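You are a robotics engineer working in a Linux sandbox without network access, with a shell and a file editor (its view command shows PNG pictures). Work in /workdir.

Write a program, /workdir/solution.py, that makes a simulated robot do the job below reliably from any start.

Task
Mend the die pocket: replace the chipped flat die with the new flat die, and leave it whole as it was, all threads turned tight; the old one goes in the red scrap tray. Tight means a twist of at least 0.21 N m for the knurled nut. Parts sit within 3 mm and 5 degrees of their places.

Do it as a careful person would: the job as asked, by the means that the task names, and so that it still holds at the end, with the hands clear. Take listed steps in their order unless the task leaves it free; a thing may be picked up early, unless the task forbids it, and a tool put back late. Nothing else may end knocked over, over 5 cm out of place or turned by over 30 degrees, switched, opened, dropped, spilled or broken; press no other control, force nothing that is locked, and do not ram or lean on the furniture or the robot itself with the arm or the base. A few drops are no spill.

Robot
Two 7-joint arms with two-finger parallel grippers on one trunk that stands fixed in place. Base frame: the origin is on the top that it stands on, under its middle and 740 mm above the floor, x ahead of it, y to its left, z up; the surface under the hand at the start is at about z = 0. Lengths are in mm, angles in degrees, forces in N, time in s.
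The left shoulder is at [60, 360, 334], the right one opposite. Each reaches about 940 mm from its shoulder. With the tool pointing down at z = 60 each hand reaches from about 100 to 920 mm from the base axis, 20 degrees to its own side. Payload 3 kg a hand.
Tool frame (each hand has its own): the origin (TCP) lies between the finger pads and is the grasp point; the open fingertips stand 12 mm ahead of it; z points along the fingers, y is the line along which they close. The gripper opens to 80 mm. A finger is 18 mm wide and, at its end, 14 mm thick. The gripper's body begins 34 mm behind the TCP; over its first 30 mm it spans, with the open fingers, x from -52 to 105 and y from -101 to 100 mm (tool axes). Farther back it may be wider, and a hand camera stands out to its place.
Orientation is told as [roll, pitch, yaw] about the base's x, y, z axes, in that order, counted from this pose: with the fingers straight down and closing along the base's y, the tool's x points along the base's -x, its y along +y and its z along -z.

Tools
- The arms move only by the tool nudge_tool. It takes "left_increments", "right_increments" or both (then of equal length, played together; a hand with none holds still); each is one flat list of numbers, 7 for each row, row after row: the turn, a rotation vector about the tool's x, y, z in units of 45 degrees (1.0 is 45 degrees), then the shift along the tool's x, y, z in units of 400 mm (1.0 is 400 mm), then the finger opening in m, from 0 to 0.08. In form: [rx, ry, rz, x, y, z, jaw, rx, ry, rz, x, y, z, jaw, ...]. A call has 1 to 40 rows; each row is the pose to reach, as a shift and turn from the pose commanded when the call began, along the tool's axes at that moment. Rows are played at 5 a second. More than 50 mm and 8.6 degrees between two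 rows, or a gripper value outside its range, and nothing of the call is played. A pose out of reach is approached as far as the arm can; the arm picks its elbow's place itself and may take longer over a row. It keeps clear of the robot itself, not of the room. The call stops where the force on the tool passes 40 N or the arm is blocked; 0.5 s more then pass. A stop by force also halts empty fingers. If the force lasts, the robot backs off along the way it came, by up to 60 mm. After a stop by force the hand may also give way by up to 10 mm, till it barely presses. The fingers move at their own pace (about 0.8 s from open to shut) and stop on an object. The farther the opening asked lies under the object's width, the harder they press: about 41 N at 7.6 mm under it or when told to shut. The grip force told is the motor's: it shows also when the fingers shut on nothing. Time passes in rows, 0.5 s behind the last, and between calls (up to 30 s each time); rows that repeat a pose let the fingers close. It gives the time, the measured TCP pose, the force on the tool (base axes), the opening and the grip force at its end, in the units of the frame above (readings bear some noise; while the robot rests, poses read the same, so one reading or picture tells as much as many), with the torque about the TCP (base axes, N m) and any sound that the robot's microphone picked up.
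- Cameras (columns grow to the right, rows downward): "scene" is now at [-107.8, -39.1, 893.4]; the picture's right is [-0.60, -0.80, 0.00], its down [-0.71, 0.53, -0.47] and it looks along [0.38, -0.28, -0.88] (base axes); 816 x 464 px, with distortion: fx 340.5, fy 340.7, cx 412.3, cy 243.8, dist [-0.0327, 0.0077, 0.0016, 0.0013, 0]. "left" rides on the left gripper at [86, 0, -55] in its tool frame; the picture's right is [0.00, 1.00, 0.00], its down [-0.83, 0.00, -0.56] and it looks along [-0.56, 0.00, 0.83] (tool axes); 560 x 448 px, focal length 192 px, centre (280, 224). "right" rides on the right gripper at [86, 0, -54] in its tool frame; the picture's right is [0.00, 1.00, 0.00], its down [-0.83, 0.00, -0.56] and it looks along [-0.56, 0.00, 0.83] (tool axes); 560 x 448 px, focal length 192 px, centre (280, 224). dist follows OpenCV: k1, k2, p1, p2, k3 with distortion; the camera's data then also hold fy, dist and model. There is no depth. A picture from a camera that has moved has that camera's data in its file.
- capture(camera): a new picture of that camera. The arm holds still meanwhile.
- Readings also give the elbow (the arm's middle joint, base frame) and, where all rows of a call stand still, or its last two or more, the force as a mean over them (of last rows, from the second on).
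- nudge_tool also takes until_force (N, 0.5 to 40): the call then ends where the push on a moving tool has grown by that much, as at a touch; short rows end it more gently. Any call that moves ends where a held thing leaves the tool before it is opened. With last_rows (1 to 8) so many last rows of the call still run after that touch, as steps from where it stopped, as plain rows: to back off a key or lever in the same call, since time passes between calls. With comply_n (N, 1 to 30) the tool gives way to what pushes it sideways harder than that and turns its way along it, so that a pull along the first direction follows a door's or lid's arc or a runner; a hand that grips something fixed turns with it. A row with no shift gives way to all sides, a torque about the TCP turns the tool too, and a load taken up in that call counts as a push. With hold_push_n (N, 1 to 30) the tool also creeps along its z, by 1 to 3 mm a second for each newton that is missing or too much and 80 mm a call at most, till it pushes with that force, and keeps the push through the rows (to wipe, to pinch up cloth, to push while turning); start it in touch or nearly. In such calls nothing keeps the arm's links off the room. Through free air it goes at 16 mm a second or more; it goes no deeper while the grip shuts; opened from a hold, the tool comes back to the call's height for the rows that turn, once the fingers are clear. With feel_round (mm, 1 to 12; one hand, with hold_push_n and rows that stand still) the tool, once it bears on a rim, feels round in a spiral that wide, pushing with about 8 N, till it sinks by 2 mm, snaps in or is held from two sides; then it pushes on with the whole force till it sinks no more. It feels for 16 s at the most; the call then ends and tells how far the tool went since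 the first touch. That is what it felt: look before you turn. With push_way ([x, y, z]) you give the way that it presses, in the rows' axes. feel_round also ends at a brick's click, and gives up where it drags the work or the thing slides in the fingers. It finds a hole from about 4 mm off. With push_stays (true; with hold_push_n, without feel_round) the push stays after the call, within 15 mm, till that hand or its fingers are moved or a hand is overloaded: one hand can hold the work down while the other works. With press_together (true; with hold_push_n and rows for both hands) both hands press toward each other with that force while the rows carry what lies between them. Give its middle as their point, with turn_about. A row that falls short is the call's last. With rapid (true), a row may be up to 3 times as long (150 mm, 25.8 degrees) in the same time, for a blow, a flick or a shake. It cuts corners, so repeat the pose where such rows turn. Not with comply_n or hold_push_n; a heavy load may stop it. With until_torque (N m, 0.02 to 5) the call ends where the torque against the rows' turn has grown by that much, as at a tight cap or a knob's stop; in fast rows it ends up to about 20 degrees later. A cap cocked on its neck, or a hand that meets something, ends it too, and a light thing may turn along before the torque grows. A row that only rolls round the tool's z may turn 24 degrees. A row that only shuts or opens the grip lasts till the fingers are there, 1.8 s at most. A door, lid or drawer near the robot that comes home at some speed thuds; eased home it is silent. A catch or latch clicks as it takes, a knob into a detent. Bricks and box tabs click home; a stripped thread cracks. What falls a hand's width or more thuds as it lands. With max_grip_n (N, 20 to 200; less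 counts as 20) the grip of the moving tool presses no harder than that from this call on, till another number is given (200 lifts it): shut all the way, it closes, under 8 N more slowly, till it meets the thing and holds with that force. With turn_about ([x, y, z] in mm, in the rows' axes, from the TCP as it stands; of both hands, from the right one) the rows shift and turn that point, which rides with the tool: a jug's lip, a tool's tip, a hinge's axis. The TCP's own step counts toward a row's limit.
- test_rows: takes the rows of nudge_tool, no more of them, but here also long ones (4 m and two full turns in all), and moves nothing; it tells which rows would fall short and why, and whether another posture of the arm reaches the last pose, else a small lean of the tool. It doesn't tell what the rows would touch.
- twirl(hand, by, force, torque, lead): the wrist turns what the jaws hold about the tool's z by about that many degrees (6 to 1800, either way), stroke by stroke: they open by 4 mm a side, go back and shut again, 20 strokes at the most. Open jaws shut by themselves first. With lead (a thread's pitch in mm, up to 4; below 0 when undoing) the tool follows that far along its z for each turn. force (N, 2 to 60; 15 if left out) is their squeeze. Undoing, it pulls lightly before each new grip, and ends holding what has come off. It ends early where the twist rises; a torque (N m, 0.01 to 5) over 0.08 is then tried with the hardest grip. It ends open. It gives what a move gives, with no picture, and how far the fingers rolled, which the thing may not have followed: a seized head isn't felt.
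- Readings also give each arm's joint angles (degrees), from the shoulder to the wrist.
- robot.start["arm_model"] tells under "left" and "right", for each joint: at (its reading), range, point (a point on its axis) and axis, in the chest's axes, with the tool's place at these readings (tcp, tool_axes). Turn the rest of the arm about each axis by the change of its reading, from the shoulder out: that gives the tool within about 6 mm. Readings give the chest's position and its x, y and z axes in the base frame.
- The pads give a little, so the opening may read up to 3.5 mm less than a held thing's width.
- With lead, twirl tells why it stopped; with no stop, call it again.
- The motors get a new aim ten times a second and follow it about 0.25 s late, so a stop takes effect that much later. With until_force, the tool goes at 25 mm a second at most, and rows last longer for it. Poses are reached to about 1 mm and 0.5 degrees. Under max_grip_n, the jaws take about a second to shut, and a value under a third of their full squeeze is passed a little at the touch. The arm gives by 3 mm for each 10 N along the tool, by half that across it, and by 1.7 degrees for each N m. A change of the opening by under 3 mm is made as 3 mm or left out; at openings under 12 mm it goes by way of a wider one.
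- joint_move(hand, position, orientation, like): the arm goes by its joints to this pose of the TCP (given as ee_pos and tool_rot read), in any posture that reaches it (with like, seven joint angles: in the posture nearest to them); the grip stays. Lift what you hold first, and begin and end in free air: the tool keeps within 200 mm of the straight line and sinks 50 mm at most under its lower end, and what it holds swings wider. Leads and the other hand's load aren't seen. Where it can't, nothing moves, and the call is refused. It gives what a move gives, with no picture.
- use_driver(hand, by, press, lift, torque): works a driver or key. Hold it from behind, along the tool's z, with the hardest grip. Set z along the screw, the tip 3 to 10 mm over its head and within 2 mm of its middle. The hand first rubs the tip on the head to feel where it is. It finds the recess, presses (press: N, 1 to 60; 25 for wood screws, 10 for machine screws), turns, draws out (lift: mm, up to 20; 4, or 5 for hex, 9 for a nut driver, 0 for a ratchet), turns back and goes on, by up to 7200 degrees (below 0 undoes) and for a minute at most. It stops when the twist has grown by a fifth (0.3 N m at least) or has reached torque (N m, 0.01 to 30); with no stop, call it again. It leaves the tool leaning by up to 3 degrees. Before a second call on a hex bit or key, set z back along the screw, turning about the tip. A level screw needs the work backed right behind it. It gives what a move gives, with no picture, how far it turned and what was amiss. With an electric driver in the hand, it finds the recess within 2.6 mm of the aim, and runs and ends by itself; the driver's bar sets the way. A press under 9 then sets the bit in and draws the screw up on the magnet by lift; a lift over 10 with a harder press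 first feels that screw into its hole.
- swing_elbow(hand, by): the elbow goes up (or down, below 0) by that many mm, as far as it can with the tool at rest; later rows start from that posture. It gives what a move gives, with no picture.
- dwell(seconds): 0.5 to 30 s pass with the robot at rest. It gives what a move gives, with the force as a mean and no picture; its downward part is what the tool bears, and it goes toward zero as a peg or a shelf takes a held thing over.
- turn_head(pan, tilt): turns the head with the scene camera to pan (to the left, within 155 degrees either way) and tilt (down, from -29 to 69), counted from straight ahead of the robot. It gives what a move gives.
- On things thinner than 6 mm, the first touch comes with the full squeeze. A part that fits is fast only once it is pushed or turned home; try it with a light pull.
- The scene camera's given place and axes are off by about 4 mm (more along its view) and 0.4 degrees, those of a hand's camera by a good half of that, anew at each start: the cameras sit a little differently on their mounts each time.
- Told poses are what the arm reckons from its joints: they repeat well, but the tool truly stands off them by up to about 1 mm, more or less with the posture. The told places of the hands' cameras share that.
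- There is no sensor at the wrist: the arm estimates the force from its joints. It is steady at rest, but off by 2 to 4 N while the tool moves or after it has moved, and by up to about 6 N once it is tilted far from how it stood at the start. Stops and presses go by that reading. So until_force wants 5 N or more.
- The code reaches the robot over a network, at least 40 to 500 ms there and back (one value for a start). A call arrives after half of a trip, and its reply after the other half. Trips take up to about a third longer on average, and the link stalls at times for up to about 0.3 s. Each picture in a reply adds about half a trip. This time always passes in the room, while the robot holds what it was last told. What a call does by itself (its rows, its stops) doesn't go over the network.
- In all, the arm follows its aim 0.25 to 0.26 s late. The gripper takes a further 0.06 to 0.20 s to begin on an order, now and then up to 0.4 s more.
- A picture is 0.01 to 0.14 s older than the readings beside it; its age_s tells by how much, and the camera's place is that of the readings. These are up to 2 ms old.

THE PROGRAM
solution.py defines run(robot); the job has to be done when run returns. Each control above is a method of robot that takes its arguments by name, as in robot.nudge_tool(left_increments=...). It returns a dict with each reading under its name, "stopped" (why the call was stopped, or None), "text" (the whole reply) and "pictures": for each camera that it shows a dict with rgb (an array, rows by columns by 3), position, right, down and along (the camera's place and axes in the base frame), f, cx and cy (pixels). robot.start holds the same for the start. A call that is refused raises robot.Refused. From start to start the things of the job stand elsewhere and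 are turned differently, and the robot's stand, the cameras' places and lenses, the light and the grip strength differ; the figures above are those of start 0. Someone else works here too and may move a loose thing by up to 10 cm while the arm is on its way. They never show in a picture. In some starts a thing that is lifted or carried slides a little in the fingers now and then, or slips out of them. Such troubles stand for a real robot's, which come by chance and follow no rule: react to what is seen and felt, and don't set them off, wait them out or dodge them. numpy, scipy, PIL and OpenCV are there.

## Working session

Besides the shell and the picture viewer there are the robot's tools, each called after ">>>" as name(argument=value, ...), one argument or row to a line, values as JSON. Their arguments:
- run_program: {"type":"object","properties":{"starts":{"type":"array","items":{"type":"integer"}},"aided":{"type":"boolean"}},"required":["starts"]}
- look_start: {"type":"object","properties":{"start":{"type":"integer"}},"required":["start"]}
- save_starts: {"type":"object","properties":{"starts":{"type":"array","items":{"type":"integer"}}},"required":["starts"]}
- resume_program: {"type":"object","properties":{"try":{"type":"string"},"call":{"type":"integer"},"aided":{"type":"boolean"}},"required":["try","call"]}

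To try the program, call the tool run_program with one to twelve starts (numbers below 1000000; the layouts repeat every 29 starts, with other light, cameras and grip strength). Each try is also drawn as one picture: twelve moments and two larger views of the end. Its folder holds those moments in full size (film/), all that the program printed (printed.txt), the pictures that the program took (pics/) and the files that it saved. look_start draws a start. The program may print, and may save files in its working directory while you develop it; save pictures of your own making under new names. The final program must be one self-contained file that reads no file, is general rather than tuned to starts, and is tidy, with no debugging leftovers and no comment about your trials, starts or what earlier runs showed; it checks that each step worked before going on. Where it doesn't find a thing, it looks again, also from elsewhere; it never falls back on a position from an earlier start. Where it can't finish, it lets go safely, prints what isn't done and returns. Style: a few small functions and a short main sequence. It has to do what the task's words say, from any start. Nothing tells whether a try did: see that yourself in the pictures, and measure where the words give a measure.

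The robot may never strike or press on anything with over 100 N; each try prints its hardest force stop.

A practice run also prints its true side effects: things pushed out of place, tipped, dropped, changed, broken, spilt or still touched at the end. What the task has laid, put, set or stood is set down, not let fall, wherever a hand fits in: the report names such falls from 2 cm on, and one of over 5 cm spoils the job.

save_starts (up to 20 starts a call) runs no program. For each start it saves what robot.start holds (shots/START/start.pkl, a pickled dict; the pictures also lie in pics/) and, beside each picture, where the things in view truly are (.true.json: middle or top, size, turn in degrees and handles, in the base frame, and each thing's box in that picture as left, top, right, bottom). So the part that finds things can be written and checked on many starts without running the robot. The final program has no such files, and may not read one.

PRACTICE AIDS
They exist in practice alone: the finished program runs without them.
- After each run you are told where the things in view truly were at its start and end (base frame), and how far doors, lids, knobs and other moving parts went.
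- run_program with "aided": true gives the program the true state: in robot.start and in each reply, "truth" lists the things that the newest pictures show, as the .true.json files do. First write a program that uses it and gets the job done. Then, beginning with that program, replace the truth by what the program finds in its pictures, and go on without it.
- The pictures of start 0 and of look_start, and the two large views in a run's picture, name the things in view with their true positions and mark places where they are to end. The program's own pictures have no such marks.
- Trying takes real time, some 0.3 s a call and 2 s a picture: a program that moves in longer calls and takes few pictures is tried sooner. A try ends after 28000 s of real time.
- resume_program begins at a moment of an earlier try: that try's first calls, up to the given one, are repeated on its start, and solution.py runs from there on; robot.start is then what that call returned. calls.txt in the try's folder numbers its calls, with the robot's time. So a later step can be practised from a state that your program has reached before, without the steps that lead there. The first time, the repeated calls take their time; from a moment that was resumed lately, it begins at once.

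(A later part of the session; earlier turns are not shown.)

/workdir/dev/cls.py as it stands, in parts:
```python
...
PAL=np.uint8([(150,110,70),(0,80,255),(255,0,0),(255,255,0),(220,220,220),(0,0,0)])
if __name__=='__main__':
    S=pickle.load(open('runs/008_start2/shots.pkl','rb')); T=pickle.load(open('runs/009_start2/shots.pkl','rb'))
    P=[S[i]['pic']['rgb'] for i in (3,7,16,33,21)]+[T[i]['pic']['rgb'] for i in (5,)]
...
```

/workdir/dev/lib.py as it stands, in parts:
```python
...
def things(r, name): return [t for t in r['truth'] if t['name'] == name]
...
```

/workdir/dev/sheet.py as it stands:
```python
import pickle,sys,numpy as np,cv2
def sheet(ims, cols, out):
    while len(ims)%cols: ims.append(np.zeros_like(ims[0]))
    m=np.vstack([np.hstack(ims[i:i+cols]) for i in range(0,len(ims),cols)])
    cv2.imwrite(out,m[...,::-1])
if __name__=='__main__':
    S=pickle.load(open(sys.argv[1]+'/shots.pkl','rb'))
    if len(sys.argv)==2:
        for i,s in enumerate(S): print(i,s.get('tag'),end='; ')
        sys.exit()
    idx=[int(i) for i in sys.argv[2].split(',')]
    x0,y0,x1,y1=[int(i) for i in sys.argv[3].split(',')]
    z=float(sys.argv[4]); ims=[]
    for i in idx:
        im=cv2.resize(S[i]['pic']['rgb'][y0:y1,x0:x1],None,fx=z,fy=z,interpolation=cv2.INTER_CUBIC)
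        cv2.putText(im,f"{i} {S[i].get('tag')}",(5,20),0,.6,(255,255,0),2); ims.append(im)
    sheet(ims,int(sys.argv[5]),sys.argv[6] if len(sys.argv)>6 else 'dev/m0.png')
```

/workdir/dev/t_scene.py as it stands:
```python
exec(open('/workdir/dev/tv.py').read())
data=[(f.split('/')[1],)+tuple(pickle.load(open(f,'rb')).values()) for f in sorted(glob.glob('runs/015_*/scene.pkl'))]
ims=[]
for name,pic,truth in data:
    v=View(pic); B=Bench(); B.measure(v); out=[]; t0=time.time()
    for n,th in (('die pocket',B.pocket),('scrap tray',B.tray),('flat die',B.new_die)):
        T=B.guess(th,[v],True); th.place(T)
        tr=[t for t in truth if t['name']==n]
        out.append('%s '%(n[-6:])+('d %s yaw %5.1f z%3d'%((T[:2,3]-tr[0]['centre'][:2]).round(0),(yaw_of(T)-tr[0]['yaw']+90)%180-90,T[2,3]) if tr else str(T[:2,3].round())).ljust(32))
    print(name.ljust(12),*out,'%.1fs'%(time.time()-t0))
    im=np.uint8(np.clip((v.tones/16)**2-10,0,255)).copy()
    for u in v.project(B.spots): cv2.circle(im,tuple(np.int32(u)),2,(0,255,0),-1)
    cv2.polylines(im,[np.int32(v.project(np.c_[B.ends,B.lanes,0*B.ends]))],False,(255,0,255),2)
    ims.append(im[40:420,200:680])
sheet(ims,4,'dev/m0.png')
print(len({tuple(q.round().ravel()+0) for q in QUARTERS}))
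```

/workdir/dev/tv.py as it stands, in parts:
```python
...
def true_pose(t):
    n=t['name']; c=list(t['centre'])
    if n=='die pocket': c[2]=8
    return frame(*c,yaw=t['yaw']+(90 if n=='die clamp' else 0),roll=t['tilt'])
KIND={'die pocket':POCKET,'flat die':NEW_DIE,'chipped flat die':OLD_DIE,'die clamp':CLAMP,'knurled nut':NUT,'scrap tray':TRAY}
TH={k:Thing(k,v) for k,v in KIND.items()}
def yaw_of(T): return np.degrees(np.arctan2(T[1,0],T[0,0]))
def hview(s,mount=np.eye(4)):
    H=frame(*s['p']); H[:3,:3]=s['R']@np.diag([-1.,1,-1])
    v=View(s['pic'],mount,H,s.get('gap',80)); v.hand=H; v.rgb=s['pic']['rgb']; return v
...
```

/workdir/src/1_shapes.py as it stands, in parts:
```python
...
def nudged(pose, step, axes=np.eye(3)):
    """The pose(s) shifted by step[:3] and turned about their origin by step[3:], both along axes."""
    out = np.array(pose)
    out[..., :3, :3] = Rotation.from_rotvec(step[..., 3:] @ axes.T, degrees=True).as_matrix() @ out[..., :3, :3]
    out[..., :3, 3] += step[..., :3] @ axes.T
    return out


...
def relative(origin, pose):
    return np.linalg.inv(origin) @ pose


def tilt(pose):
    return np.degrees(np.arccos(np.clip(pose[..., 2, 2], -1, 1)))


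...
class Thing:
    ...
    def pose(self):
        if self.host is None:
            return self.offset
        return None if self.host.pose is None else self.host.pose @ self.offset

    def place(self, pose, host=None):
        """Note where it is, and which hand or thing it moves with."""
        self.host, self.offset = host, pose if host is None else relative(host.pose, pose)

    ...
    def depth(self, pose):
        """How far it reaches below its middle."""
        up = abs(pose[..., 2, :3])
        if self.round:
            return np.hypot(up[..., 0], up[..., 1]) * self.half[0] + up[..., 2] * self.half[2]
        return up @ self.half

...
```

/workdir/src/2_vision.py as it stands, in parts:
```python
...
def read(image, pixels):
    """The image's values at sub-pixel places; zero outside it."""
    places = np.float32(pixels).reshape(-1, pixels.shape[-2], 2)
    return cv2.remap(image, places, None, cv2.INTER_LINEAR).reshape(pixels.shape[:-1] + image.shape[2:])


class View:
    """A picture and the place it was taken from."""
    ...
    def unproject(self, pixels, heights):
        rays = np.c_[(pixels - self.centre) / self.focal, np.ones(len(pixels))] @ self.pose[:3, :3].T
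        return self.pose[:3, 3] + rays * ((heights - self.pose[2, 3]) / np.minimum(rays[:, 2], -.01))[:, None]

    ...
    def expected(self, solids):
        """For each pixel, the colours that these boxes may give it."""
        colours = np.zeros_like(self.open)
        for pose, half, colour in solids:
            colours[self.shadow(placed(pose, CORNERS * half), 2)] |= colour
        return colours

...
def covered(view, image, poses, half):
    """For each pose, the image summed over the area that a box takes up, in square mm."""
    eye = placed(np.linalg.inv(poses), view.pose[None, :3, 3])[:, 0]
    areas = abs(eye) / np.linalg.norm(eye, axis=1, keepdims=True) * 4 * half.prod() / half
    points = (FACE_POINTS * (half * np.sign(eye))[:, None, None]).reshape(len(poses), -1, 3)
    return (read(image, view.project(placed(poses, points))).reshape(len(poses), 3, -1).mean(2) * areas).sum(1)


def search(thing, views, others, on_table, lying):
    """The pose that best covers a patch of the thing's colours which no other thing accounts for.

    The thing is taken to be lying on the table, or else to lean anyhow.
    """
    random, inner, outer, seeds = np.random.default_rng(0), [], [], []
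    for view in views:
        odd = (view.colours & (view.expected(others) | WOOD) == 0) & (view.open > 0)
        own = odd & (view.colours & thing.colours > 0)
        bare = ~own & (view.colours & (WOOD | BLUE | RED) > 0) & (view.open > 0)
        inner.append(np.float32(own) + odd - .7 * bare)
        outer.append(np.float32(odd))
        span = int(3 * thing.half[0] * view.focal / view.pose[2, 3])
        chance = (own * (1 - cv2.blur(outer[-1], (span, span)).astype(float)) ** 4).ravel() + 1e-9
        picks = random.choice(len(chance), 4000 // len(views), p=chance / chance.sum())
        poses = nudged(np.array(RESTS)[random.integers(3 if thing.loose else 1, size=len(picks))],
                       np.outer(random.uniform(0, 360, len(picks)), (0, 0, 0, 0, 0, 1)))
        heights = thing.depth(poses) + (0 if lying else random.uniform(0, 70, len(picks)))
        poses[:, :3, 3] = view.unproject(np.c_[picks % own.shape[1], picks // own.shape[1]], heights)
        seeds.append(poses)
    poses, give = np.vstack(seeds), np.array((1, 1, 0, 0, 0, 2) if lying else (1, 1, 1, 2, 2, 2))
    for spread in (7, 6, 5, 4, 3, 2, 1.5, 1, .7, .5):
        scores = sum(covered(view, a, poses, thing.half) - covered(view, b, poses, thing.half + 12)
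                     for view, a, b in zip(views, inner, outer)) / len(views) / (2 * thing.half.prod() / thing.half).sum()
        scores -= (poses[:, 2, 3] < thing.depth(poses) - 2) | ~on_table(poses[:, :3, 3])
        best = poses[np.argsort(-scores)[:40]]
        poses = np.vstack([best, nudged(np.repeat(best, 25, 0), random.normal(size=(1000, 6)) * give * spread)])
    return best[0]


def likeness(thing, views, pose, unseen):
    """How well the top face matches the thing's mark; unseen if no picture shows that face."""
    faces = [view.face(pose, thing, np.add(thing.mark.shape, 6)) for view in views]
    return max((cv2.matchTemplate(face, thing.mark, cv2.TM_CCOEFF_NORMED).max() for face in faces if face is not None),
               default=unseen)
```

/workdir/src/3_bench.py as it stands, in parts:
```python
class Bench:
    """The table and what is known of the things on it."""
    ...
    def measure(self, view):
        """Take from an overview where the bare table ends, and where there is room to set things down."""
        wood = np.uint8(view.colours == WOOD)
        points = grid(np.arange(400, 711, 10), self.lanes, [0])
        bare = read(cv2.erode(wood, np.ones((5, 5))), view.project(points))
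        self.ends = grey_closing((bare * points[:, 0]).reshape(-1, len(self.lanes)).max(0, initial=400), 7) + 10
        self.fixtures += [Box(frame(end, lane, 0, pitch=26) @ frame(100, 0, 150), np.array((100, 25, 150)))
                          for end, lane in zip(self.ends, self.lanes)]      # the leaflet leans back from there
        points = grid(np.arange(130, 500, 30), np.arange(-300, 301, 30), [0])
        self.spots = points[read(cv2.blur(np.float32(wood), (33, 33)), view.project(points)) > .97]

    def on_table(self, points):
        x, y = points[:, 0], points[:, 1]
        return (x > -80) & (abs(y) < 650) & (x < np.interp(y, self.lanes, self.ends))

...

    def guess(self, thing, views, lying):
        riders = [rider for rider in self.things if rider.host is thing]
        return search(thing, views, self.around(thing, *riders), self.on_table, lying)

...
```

View /workdir/dev/m0.png

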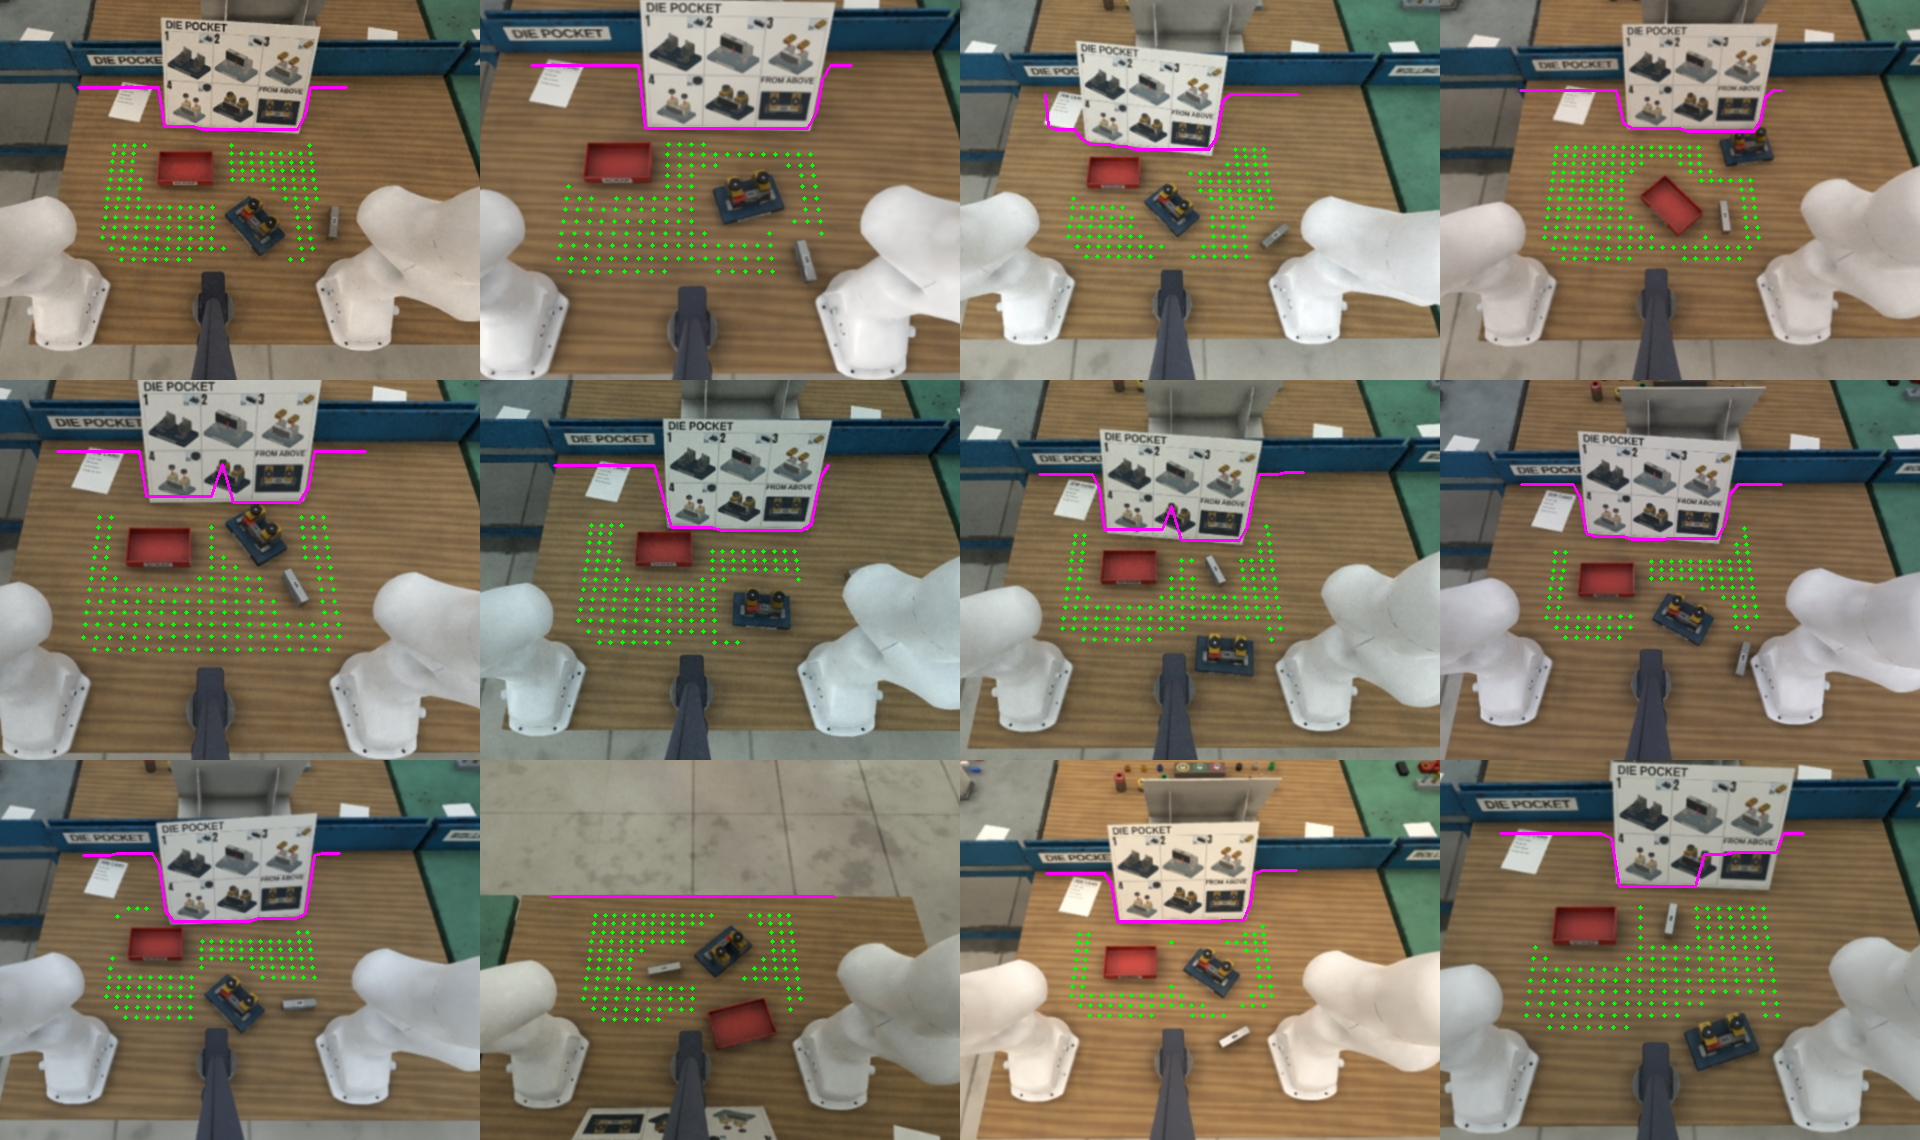

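```bash
cd /workdir && python - <<'E'
s=open('src/2_vision.py').read()
a=s.index('def search('); b=s.index('def likeness')
s=s[:a]+'''def search(thing, views, others, on_table, lying):
    """Three poses, the best first, that cover patches of the thing's colours which no other thing accounts for.

    The thing is taken to be lying on the table, or else to lean anyhow.
    """
    random, inner, outer, seeds, taken = np.random.default_rng(0), [], [], [], []
    for view in views:
        odd = (view.colours & (view.expected(others) | WOOD) == 0) & (view.open > 0)
        own = odd & (view.colours & thing.colours > 0)
        bare = ~own & (view.colours & (WOOD | BLUE | RED) > 0) & (view.open > 0)
        inner.append(np.float32(own) + odd - .7 * bare)
        outer.append(np.float32(odd))
        span = int(3 * thing.half[0] * view.focal / view.pose[2, 3])
        chance = (own * (1 - cv2.blur(outer[-1], (span, span)).astype(float)) ** 4).ravel() + 1e-9
        picks = random.choice(len(chance), 4000 // len(views), p=chance / chance.sum())
        poses = nudged(np.array(RESTS)[random.integers(3 if thing.loose else 1, size=len(picks))],
                       np.outer(random.uniform(0, 360, len(picks)), (0, 0, 0, 0, 0, 1)))
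        heights = thing.depth(poses) + (0 if lying else random.uniform(0, 70, len(picks)))
        poses[:, :3, 3] = view.unproject(np.c_[picks % own.shape[1], picks // own.shape[1]], heights)
        seeds.append(poses)
    for _ in range(3):
        poses, give = np.vstack(seeds), np.array((1, 1, 0, 0, 0, 2) if lying else (1, 1, 1, 2, 2, 2))
        for spread in (7, 6, 5, 4, 3, 2, 1.5, 1, .7, .5):
            scores = sum(covered(view, a, poses, thing.half) - covered(view, b, poses, thing.half + 9)
                         for view, a, b in zip(views, inner, outer))
            middles = poses[:, :3, 3]
            barred = [np.linalg.norm(middles - place, axis=1) < 2 * thing.half[0] for place in taken]
            scores[np.any([middles[:, 2] < thing.depth(poses) - 2, ~on_table(middles), *barred], axis=0)] = -np.inf
            best = poses[np.argsort(-scores)[:40]]
            poses = np.vstack([best, nudged(np.repeat(best, 25, 0), random.normal(size=(1000, 6)) * give * spread)])
        taken.append(best[0, :3, 3])
        yield best[0]


'''+s[b:]
open('src/2_vision.py','w').write(s)
s=open('src/3_bench.py').read()
s=s.replace('np.ones((5, 5))','np.ones((9, 9))').replace('def guess(self','def guesses(self')
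open('src/3_bench.py','w').write(s)
E
sed -i 's/T=B.guess(th,\[v\],True)/T=next(B.guesses(th,[v],True))/' dev/t_scene.py; python dev/t_scene.py | grep -E "t22|t28|t9|t4"
cat > dev/t_find.py <<'E'
exec(open('/workdir/dev/tv.py').read())
def setup(S,idx,cal=None):
    B=Bench(); tr=[]
    for i in idx:
        for t in S[i]['truth']:
            if 'centre' in t and t['name'] in TH and not any(t['name']==u['name'] and np.linalg.norm(np.subtract(t['centre'],u['centre']))<5 for u in tr): tr.append(t)
    for th in B.things: th.host=th.offset=None
    pool={'die pocket':[B.pocket],'scrap tray':[B.tray],'flat die':[B.new_die],'chipped flat die':[B.old_die],'die clamp':list(B.clamps),'knurled nut':list(B.nuts)}
    for t in tr:
        if pool[t['name']]: th=pool[t['name']].pop(0); th.place(true_pose(t)); th.true=true_pose(t)
    return B
def err(th,T):
    d=T[:3,3]-th.true[:3,3]; m=relative(th.true,T@np.array(FLIPS)); a=tilt(m).min() if th.round else np.degrees(Rotation.from_matrix(m[:,:3,:3]).magnitude()).min()
    return '%s %.1f'%(d.round(1),a)
if __name__=='__main__':
    S=pickle.load(open('runs/008_start2/shots.pkl','rb')); idx=range(23,30)
    B=setup(S,idx); views=[hview(S[i]) for i in idx]
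    print([ (S[i]['p'].round().tolist(),round(yaw_of(v.hand))) for i,v in zip(idx,views)])
    t0=time.time()
    g=next(B.guesses(B.pocket,views,True)); print(err(B.pocket,g),time.time()-t0)
    for f in FLIPS[:2]:
        fit=B.fit(B.pocket,views,[g@f],(6,6,1,0,0,5),mount_give=(2,2,2,.3,.3,.3)); print(fit.quality,err(B.pocket,fit.pose),yaw_of(fit.pose),fit.mount[:3,3],Rotation.from_matrix(fit.mount[:3,:3]).as_rotvec(degrees=True),time.time()-t0)
    fit=B.fit(B.pocket,views,[g@f for f in FLIPS[:2]],(6,6,1,0,0,5),mount_give=(2,2,2,.3,.3,.3)); np.save('dev/mount2.npy',fit.mount)
    views=[hview(S[i],fit.mount) for i in idx][:4]
    for th in B.things[1:]:
        if th.offset is None: continue
        for lying in (True,False):
            for g in B.guesses(th,views,lying):
                f=B.fit(th,views,[g@f for f in FLIPS],(6,6,1,0,0,5) if lying else (4,4,4,5,5,5))
                print(th.name,lying,'guess',err(th,g),'fit %.2f'%f.quality,err(th,f.pose),'%.1f'%(time.time()-t0))
E
python dev/t_find.py
```

```text
015_start22  pocket d [ 4. -1.] yaw  -1.1 z  8       p tray [403.  80.]                      at die d [276. 758.] yaw -30.2 z 10     0.6s
015_start28  pocket d [ 5. -0.] yaw   2.0 z  8       p tray [307. 137.]                      at die d [440. 579.] yaw -85.8 z 10     0.7s
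015_start4   pocket d [  6. -14.] yaw  -2.1 z  8     p tray [359. 169.]                      at die d [  6. -17.] yaw   2.0 z 10     0.8s
015_start9   pocket d [-2. -8.] yaw  -3.4 z  8       p tray [401. 175.]                      at die d [186. 414.] yaw  86.5 z 10     0.7s
[([318.0, -126.0, 100.0], 140), ([319.0, -126.0, 101.0], -174), ([319.0, -126.0, 100.0], -130), ([318.0, -126.0, 100.0], -85), ([319.0, -126.0, 100.0], -40), ([318.0, -127.0, 100.0], 5), ([319.0, -126.0, 100.0], 50)]
[0.3 0.3 0. ] 0.4 1.8615212440490723
0.8581225889412774 [ 0.5 -0.1  0. ] 0.2 -39.787811779481224 [1.41 1.42 0.83] [ 0.13  0.   -0.04] 2.1090714931488037
0.3962915049590341 [ 0.5 -0.3  0.1] 0.3 140.2832428516851 [1.04 0.87 0.78] [-0.01  0.07  0.02] 2.350595712661743
scrap tray True guess [1.1 3.6 0. ] 1.6 fit 0.89 [3.3 3.9 0.2] 1.2 4.5
scrap tray True guess [ 199.1 -748.3    0. ] 68.0 fit 0.00 [ 199.1 -748.3    0. ] 68.0 5.5
scrap tray True guess [-226.6 -779.8    0. ] 68.6 fit 0.00 [-231.3 -783.6    0.6] 72.3 6.9
scrap tray False guess [ 36.  -42.5  16.7] 84.5 fit 0.65 [ 37.2 -39.7  19.9] 85.5 8.3
scrap tray False guess [  -2.2 -669.    52.7] 16.1 fit 0.00 [  -2.  -668.1   48.7] 14.7 9.6
scrap tray False guess [-159.2 -609.4   60.1] 90.6 fit 0.00 [-159.2 -609.4   60.1] 90.6 10.7
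new die True guess [ 0.8 -6.   0. ] 2.6 fit 0.79 [ 0.5 -3.5  0.7] 1.4 11.9
new die True guess [-211.2  -45.5    0. ] 14.9 fit 0.20 [-210.9  -46.4   -0.3] 16.7 12.9
new die True guess [-400.   171.2    0. ] 57.3 fit 0.48 [-410.4  169.4    0.9] 40.8 13.8
new die False guess [ 1.5 -5.6  0.2] 4.4 fit 0.87 [ 0.6 -3.4  1.2] 2.1 14.7
new die False guess [-222.4   47.8   34.5] 23.0 fit 0.12 [-228.1   45.5   31.9] 26.5 15.5
new die False guess [-145.4  100.6   72.5] 20.0 fit 0.14 [-148.1  101.    72.4] 20.1 16.4
chipped die True guess [-291.2 -477.9   -4. ] 24.2 fit 0.20 [-291.5 -477.9   -4.4] 23.9 17.3
chipped die True guess [-479.9 -302.6   -4. ] 18.4 fit 0.45 [-491.3 -296.5   -3.3] 0.5 18.2
chipped die True guess [-359.8 -416.9   -4. ] 79.6 fit 0.25 [-367.8 -421.2   -5.6] 85.1 19.1
chipped die False guess [-218.  -331.9   66.1] 33.8 fit 0.15 [-221.5 -333.2   62.7] 33.7 20.1
chipped die False guess [-254.4 -416.7   25.3] 64.0 fit 0.28 [-257.8 -423.2   19.4] 62.6 21.0
chipped die False guess [-337.5 -164.9   24.5] 38.2 fit 0.24 [-340.1 -163.7   25.6] 37.2 21.8
clamp True guess [-2.2 -0.1  0. ] 5.8 fit 1.01 [-1.   1.4  1.3] 0.5 22.7
clamp True guess [296.8 -98.9   7. ] 90.5 fit 0.21 [294.9 -98.9   7.4] 91.1 23.6
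clamp True guess [ 519.9 -528.5    7. ] 119.5 fit 0.00 [ 519.9 -528.5    7. ] 119.5 24.3
clamp False guess [-2.6  1.   0.4] 3.7 fit 0.73 [-3.1  2.5 -1.7] 9.9 25.2
clamp False guess [ 37.1 -23.3  21.8] 77.4 fit 0.39 [ 29.5 -22.9  20.1] 75.9 26.1
clamp False guess [ 433.5 -362.4   89.3] 91.0 fit 0.00 [ 433.5 -362.4   89.3] 91.0 26.8
clamp True guess [3.8 0.4 0. ] 2.1 fit 0.90 [2.4 1.1 1.4] 0.5 27.8
clamp True guess [ 188.4 -392.4   19. ] 90.4 fit 0.00 [ 188.4 -392.4   19. ] 90.4 28.4
clamp True guess [ 229.9 -427.8    7. ] 116.9 fit 0.00 [ 229.9 -427.8    7. ] 116.9 29.1
clamp False guess [1.7 1.7 3.4] 12.5 fit 0.93 [2.5 1.  1.4] 2.1 29.9
clamp False guess [ 106.9 -242.2   94.2] 77.0 fit 0.00 [ 106.9 -242.2   94.2] 77.0 30.5
clamp False guess [ 167.4 -334.1   60.8] 48.5 fit 0.00 [ 167.4 -334.1   60.8] 48.5 31.2
nut True guess [-2.   5.4  0. ] 0.0 fit 0.38 [-2.8  4.5 -0.4] 0.0 32.0
nut True guess [ 390.7 -506.4    6. ] 90.0 fit 0.00 [ 390.7 -506.4    6. ] 90.0 32.7
nut True guess [ 164.9 -179.5    6. ] 90.0 fit 0.00 [ 164.9 -179.5    6. ] 90.0 33.3
nut False guess [-0.4  8.1  3.6] 24.7 fit 0.39 [-6.7  7.8 -0.5] 13.7 34.2
nut False guess [ 462.  -454.6   72.6] 19.4 fit 0.00 [ 462.  -454.6   72.6] 19.4 34.8
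nut False guess [ 82.7 403.6  47.9] 21.1 fit 0.00 [ 82.7 403.6  47.9] 21.1 35.5
nut True guess [-11.6   6.2   0. ] 0.0 fit 0.40 [-5.3  3.1  2.5] 0.0 36.3
nut True guess [ 383.6 -446.7    0. ] 0.0 fit 0.00 [ 383.6 -446.7    0. ] 0.0 36.9
nut True guess [ 163.7 -119.5    6. ] 90.0 fit 0.00 [ 163.7 -119.5    6. ] 90.0 37.5
nut False guess [-5.1  5.1  3.8] 27.6 fit 0.48 [-9.  12.   0.3] 32.7 38.3
nut False guess [ 372.4 -373.6   87.5] 88.2 fit 0.00 [ 372.4 -373.6   87.5] 88.2 38.9
nut False guess [15.1 -9.4 21.2] 38.3 fit 0.22 [ 26.3 -14.   29.4] 38.4 39.7
```

```bash
cd /workdir && cat > dev/t_scene.py <<'E'
exec(open('/workdir/dev/tv.py').read())
data=[(f.split('/')[1],)+tuple(pickle.load(open(f,'rb')).values()) for f in sorted(glob.glob('runs/015_*/scene.pkl'))]
for name,pic,truth in data:
    v=View(pic); B=Bench(); B.measure(v); out=[]; t0=time.time()
    for n,th in (('die pocket',B.pocket),('scrap tray',B.tray),('flat die',B.new_die)):
        fits=[B.fit(th,[v],[g],(6,6,1,0,0,5)) for g in B.guesses(th,[v],True)]
        T=max(fits,key=lambda f:f.quality).pose; th.place(T)
        tr=[t for t in truth if t['name']==n]
        out.append(str(np.array([f.quality for f in fits])).ljust(17)+('d %s %4.0f z%3d'%((T[:2,3]-tr[0]['centre'][:2]).round(0),(yaw_of(T)-tr[0]['yaw']+90)%180-90,T[2,3]) if tr else str(T[:2,3].round())).ljust(26))
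    print(name.ljust(12),*out,'%.1fs'%(time.time()-t0))
E
python dev/t_scene.py
```

```text
015_start0   [0.67 0.09 0.14] d [ 3. -2.]    0 z  7      [0.7  0.01 0.28] [399.  76.]                [0.35 0.64 0.43] d [471. 578.]  -84 z 17    2.1s
015_start11  [0.88 0.17 0.  ] d [2. 2.]    1 z  7        [0.55 0.12 0.12] [398. 177.]                [0.44 0.37 0.27] d [  8. -10.]   -2 z 10    2.2s
015_start14  [0.7  0.12 0.3 ] d [-3.  1.]    0 z  7      [0.55 0.04 0.09] [390. 178.]                [0.4  0.7  0.39] d [8. 3.]    2 z  9        2.2s
015_start17  [0.64 0.23 0.18] d [11. -9.]    1 z  8      [0.62 0.13 0.13] [280. -55.]                [0.85 0.31 0.33] d [ 7. -9.]   -1 z 16      2.3s
015_start19  [0.74 0.17 0.18] d [-7.  4.]    0 z  7      [0.56 0.16 0.16] [391. 132.]                [0.44 0.33 0.55] d [405. 513.]   55 z  9    2.3s
015_start22  [0.79 0.19 0.04] d [1. 2.]    0 z  7        [0.78 0.26 0.26] [402.  78.]                [0.31 0.38 0.5 ] d [-248.  177.]   33 z  9  2.3s
015_start24  [0.73 0.38 0.21] d [-4. -4.]    0 z  7      [0.51 0.02 0.21] [338. 121.]                [0.44 0.35 0.22] d [  3. -12.]   -0 z 10    2.4s
015_start28  [0.89 0.23 0.16] d [2. 2.]    1 z  7        [0.86 0.22 0.22] [301. 132.]                [0.35 0.71 0.21] d [3. 2.]    0 z 16        2.3s
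015_start4   [0.89 0.29 0.2 ] d [  4. -11.]    0 z  7    [0.6  0.15 0.15] [354. 166.]                [0.6  0.39 0.26] d [ 18. -15.]   -2 z 10    2.5s
015_start5   [0.94 0.23 0.3 ] d [6. 3.]   -0 z  7        [0.72 0.15 0.15] [ 114. -127.]              [0.35 0.36 0.42] d [-334. -401.]  -22 z 10  2.2s
015_start7   [0.82 0.23 0.21] d [-3. -3.]    1 z  7      [0.53 0.19 0.19] [291. 124.]                [0.69 0.46 0.35] d [ 7. -3.]    0 z  9      2.6s
015_start9   [0.92 0.2  0.11] d [ 1. -8.]   -0 z  7      [0.54 0.06 0.06] [395. 171.]                [0.39 0.44 0.59] d [10.  1.]    1 z  9      2.6s
```

```bash
cd /workdir && python - <<'E'
s=open('src/2_vision.py').read()
s=s.replace('''        own = odd & (view.colours & thing.colours > 0)
        bare = ~own & (view.colours & (WOOD | BLUE | RED) > 0) & (view.open > 0)
        inner.append(np.float32(own) + odd - .7 * bare)
        outer.append(np.float32(odd))
        span = int(3 * thing.half[0] * view.focal / view.pose[2, 3])
        chance = (own * (1 - cv2.blur(outer[-1], (span, span)).astype(float)) ** 4).ravel() + 1e-9
''','''        own = odd & (view.colours & thing.colours > 0)
        bare = ~own & (view.colours & (WOOD | BLUE | RED) > 0) & (view.open > 0)
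        own &= ~bulky(odd, 1.5 * thing.half[1:].sum() * view.focal / view.pose[2, 3])
        inner.append(np.float32(own) + odd - .7 * bare)
        outer.append(np.float32(odd))
        chance = own.ravel() + 1e-9
''')
s=s.replace('''def search(''','''def bulky(mask, radius):
    """The parts of the mask that are wide enough for a disc of this radius."""
    core = cv2.distanceTransform(np.uint8(mask), cv2.DIST_L2, 3) > radius
    return cv2.distanceTransform(np.uint8(~core), cv2.DIST_L2, 3) < 1.2 * radius


def search(''')
open('src/2_vision.py','w').write(s)
E
sed -i 's/T=max(fits,key=lambda f:f.quality).pose/T=fits[0].pose/' dev/t_scene.py; python dev/t_scene.py;  python dev/t_find.py | grep -v -E "False|fit 0.[01]"
```

```text
015_start0   [0.82 0.12 0.21] d [ 2. -1.]    0 z  7      [0.69 0.24 0.24] [399.  76.]                [0.81 0.34 0.4 ] d [ 3. -0.]   -1 z 16      2.3s
015_start11  [0.88 0.18 0.18] d [2. 1.]   -0 z  7        [0.55 0.14 0.14] [398. 177.]                [0.43 0.43 0.38] d [  7. -10.]   -2 z 10    2.4s
015_start14  [0.85 0.13 0.5 ] d [-3.  1.]    0 z  7      [0.54 0.29 0.29] [390. 178.]                [0.71 0.42 0.26] d [8. 3.]    1 z  9        2.5s
015_start17  [0.74 0.02 0.28] d [11. -9.]   -0 z  8      [0.6  0.11 0.11] [280. -55.]                [0.85 0.36 0.37] d [ 7. -9.]   -1 z 16      2.3s
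015_start19  [0.61 0.   0.54] d [-5.  2.]    1 z  7      [0.56 0.26 0.26] [391. 132.]                [0.44 0.36 0.58] d [ 0. -5.]   -1 z 10      2.1s
015_start22  [0.62 0.05 0.41] d [3. 2.]   -1 z  7        [0.79 0.02 0.3 ] [401.  78.]                [0.52 0.36 0.32] d [143. 529.]   -3 z 44    2.3s
015_start24  [0.95 0.01 0.28] d [-4. -5.]   -0 z  7      [0.51 0.31 0.31] [338. 121.]                [0.42 0.48 0.3 ] d [  3. -12.]    0 z 10    2.3s
015_start28  [0.68 0.32 0.27] d [3. 2.]    1 z  7        [0.84 0.19 0.19] [301. 132.]                [0.69 0.5  0.33] d [3. 2.]    0 z 16        2.5s
015_start4   [0.7  0.07 0.25] d [  4. -12.]    0 z  7    [0.59 0.02 0.18] [354. 166.]                [0.61 0.43 0.38] d [ 18. -15.]   -3 z 10    2.4s
015_start5   [0.94 0.03 0.09] d [6. 3.]   -0 z  7        [0.7  0.15 0.15] [ 115. -127.]              [0.82 0.32 0.3 ] d [5. 4.]    1 z 16        2.7s
015_start7   [0.74 0.27 0.27] d [-2. -4.]    1 z  7      [0.52 0.23 0.23] [291. 124.]                [0.7  0.46 0.4 ] d [ 7. -3.]    0 z  9      2.6s
015_start9   [0.72 0.39 0.39] d [ 0. -8.]   -0 z  7      [0.55 0.02 0.17] [395. 171.]                [0.59 0.46 0.38] d [9. 1.]    1 z  9        2.6s
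[([318.0, -126.0, 100.0], 140), ([319.0, -126.0, 101.0], -174), ([319.0, -126.0, 100.0], -130), ([318.0, -126.0, 100.0], -85), ([319.0, -126.0, 100.0], -40), ([318.0, -127.0, 100.0], 5), ([319.0, -126.0, 100.0], 50)]
[0.4 0.3 0. ] 0.5 1.8570051193237305
0.8698072805139186 [ 0.5 -0.1  0. ] 0.2 -39.7897216806625 [1.42 1.43 0.83] [ 0.14 -0.   -0.04] 2.0715816020965576
0.3997412677878396 [ 0.5 -0.3  0.1] 0.3 140.278587038289 [1.05 0.89 0.78] [-0.01  0.07  0.02] 2.2990291118621826
scrap tray True guess [0.9 3.7 0. ] 1.7 fit 0.88 [3.2 3.9 0.2] 1.1 4.1
new die True guess [ 1.1 -5.9  0. ] 1.8 fit 0.79 [ 0.5 -3.5  0.8] 1.4 11.3
new die True guess [-211.   -45.3    0. ] 15.2 fit 0.20 [-210.8  -45.8   -0.2] 15.3 12.6
new die True guess [-400.   171.3    0. ] 57.8 fit 0.47 [-410.4  169.6    0.8] 40.6 14.0
chipped die True guess [-291.1 -477.7   -4. ] 24.1 fit 0.20 [-290.6 -477.4   -4.1] 23.6 19.3
chipped die True guess [-359.8 -416.9   -4. ] 79.3 fit 0.25 [-367.8 -421.1   -5.5] 85.1 20.5
chipped die True guess [-479.9 -302.7   -4. ] 18.1 fit 0.43 [-491.3 -296.7   -3.3] 0.7 21.8
clamp True guess [-2.4 -0.1  0. ] 6.0 fit 1.02 [-1.   1.5  1.3] 0.5 26.6
clamp True guess [3.7 0.5 0. ] 1.9 fit 0.90 [2.4 1.1 1.4] 0.5 33.1
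nut True guess [-1.9  5.2  0. ] 0.0 fit 0.38 [-2.8  4.5 -0.4] 0.0 39.0
nut True guess [-11.7   6.4   0. ] 0.0 fit 0.39 [-5.5  3.3  2.4] 0.0 44.8
```

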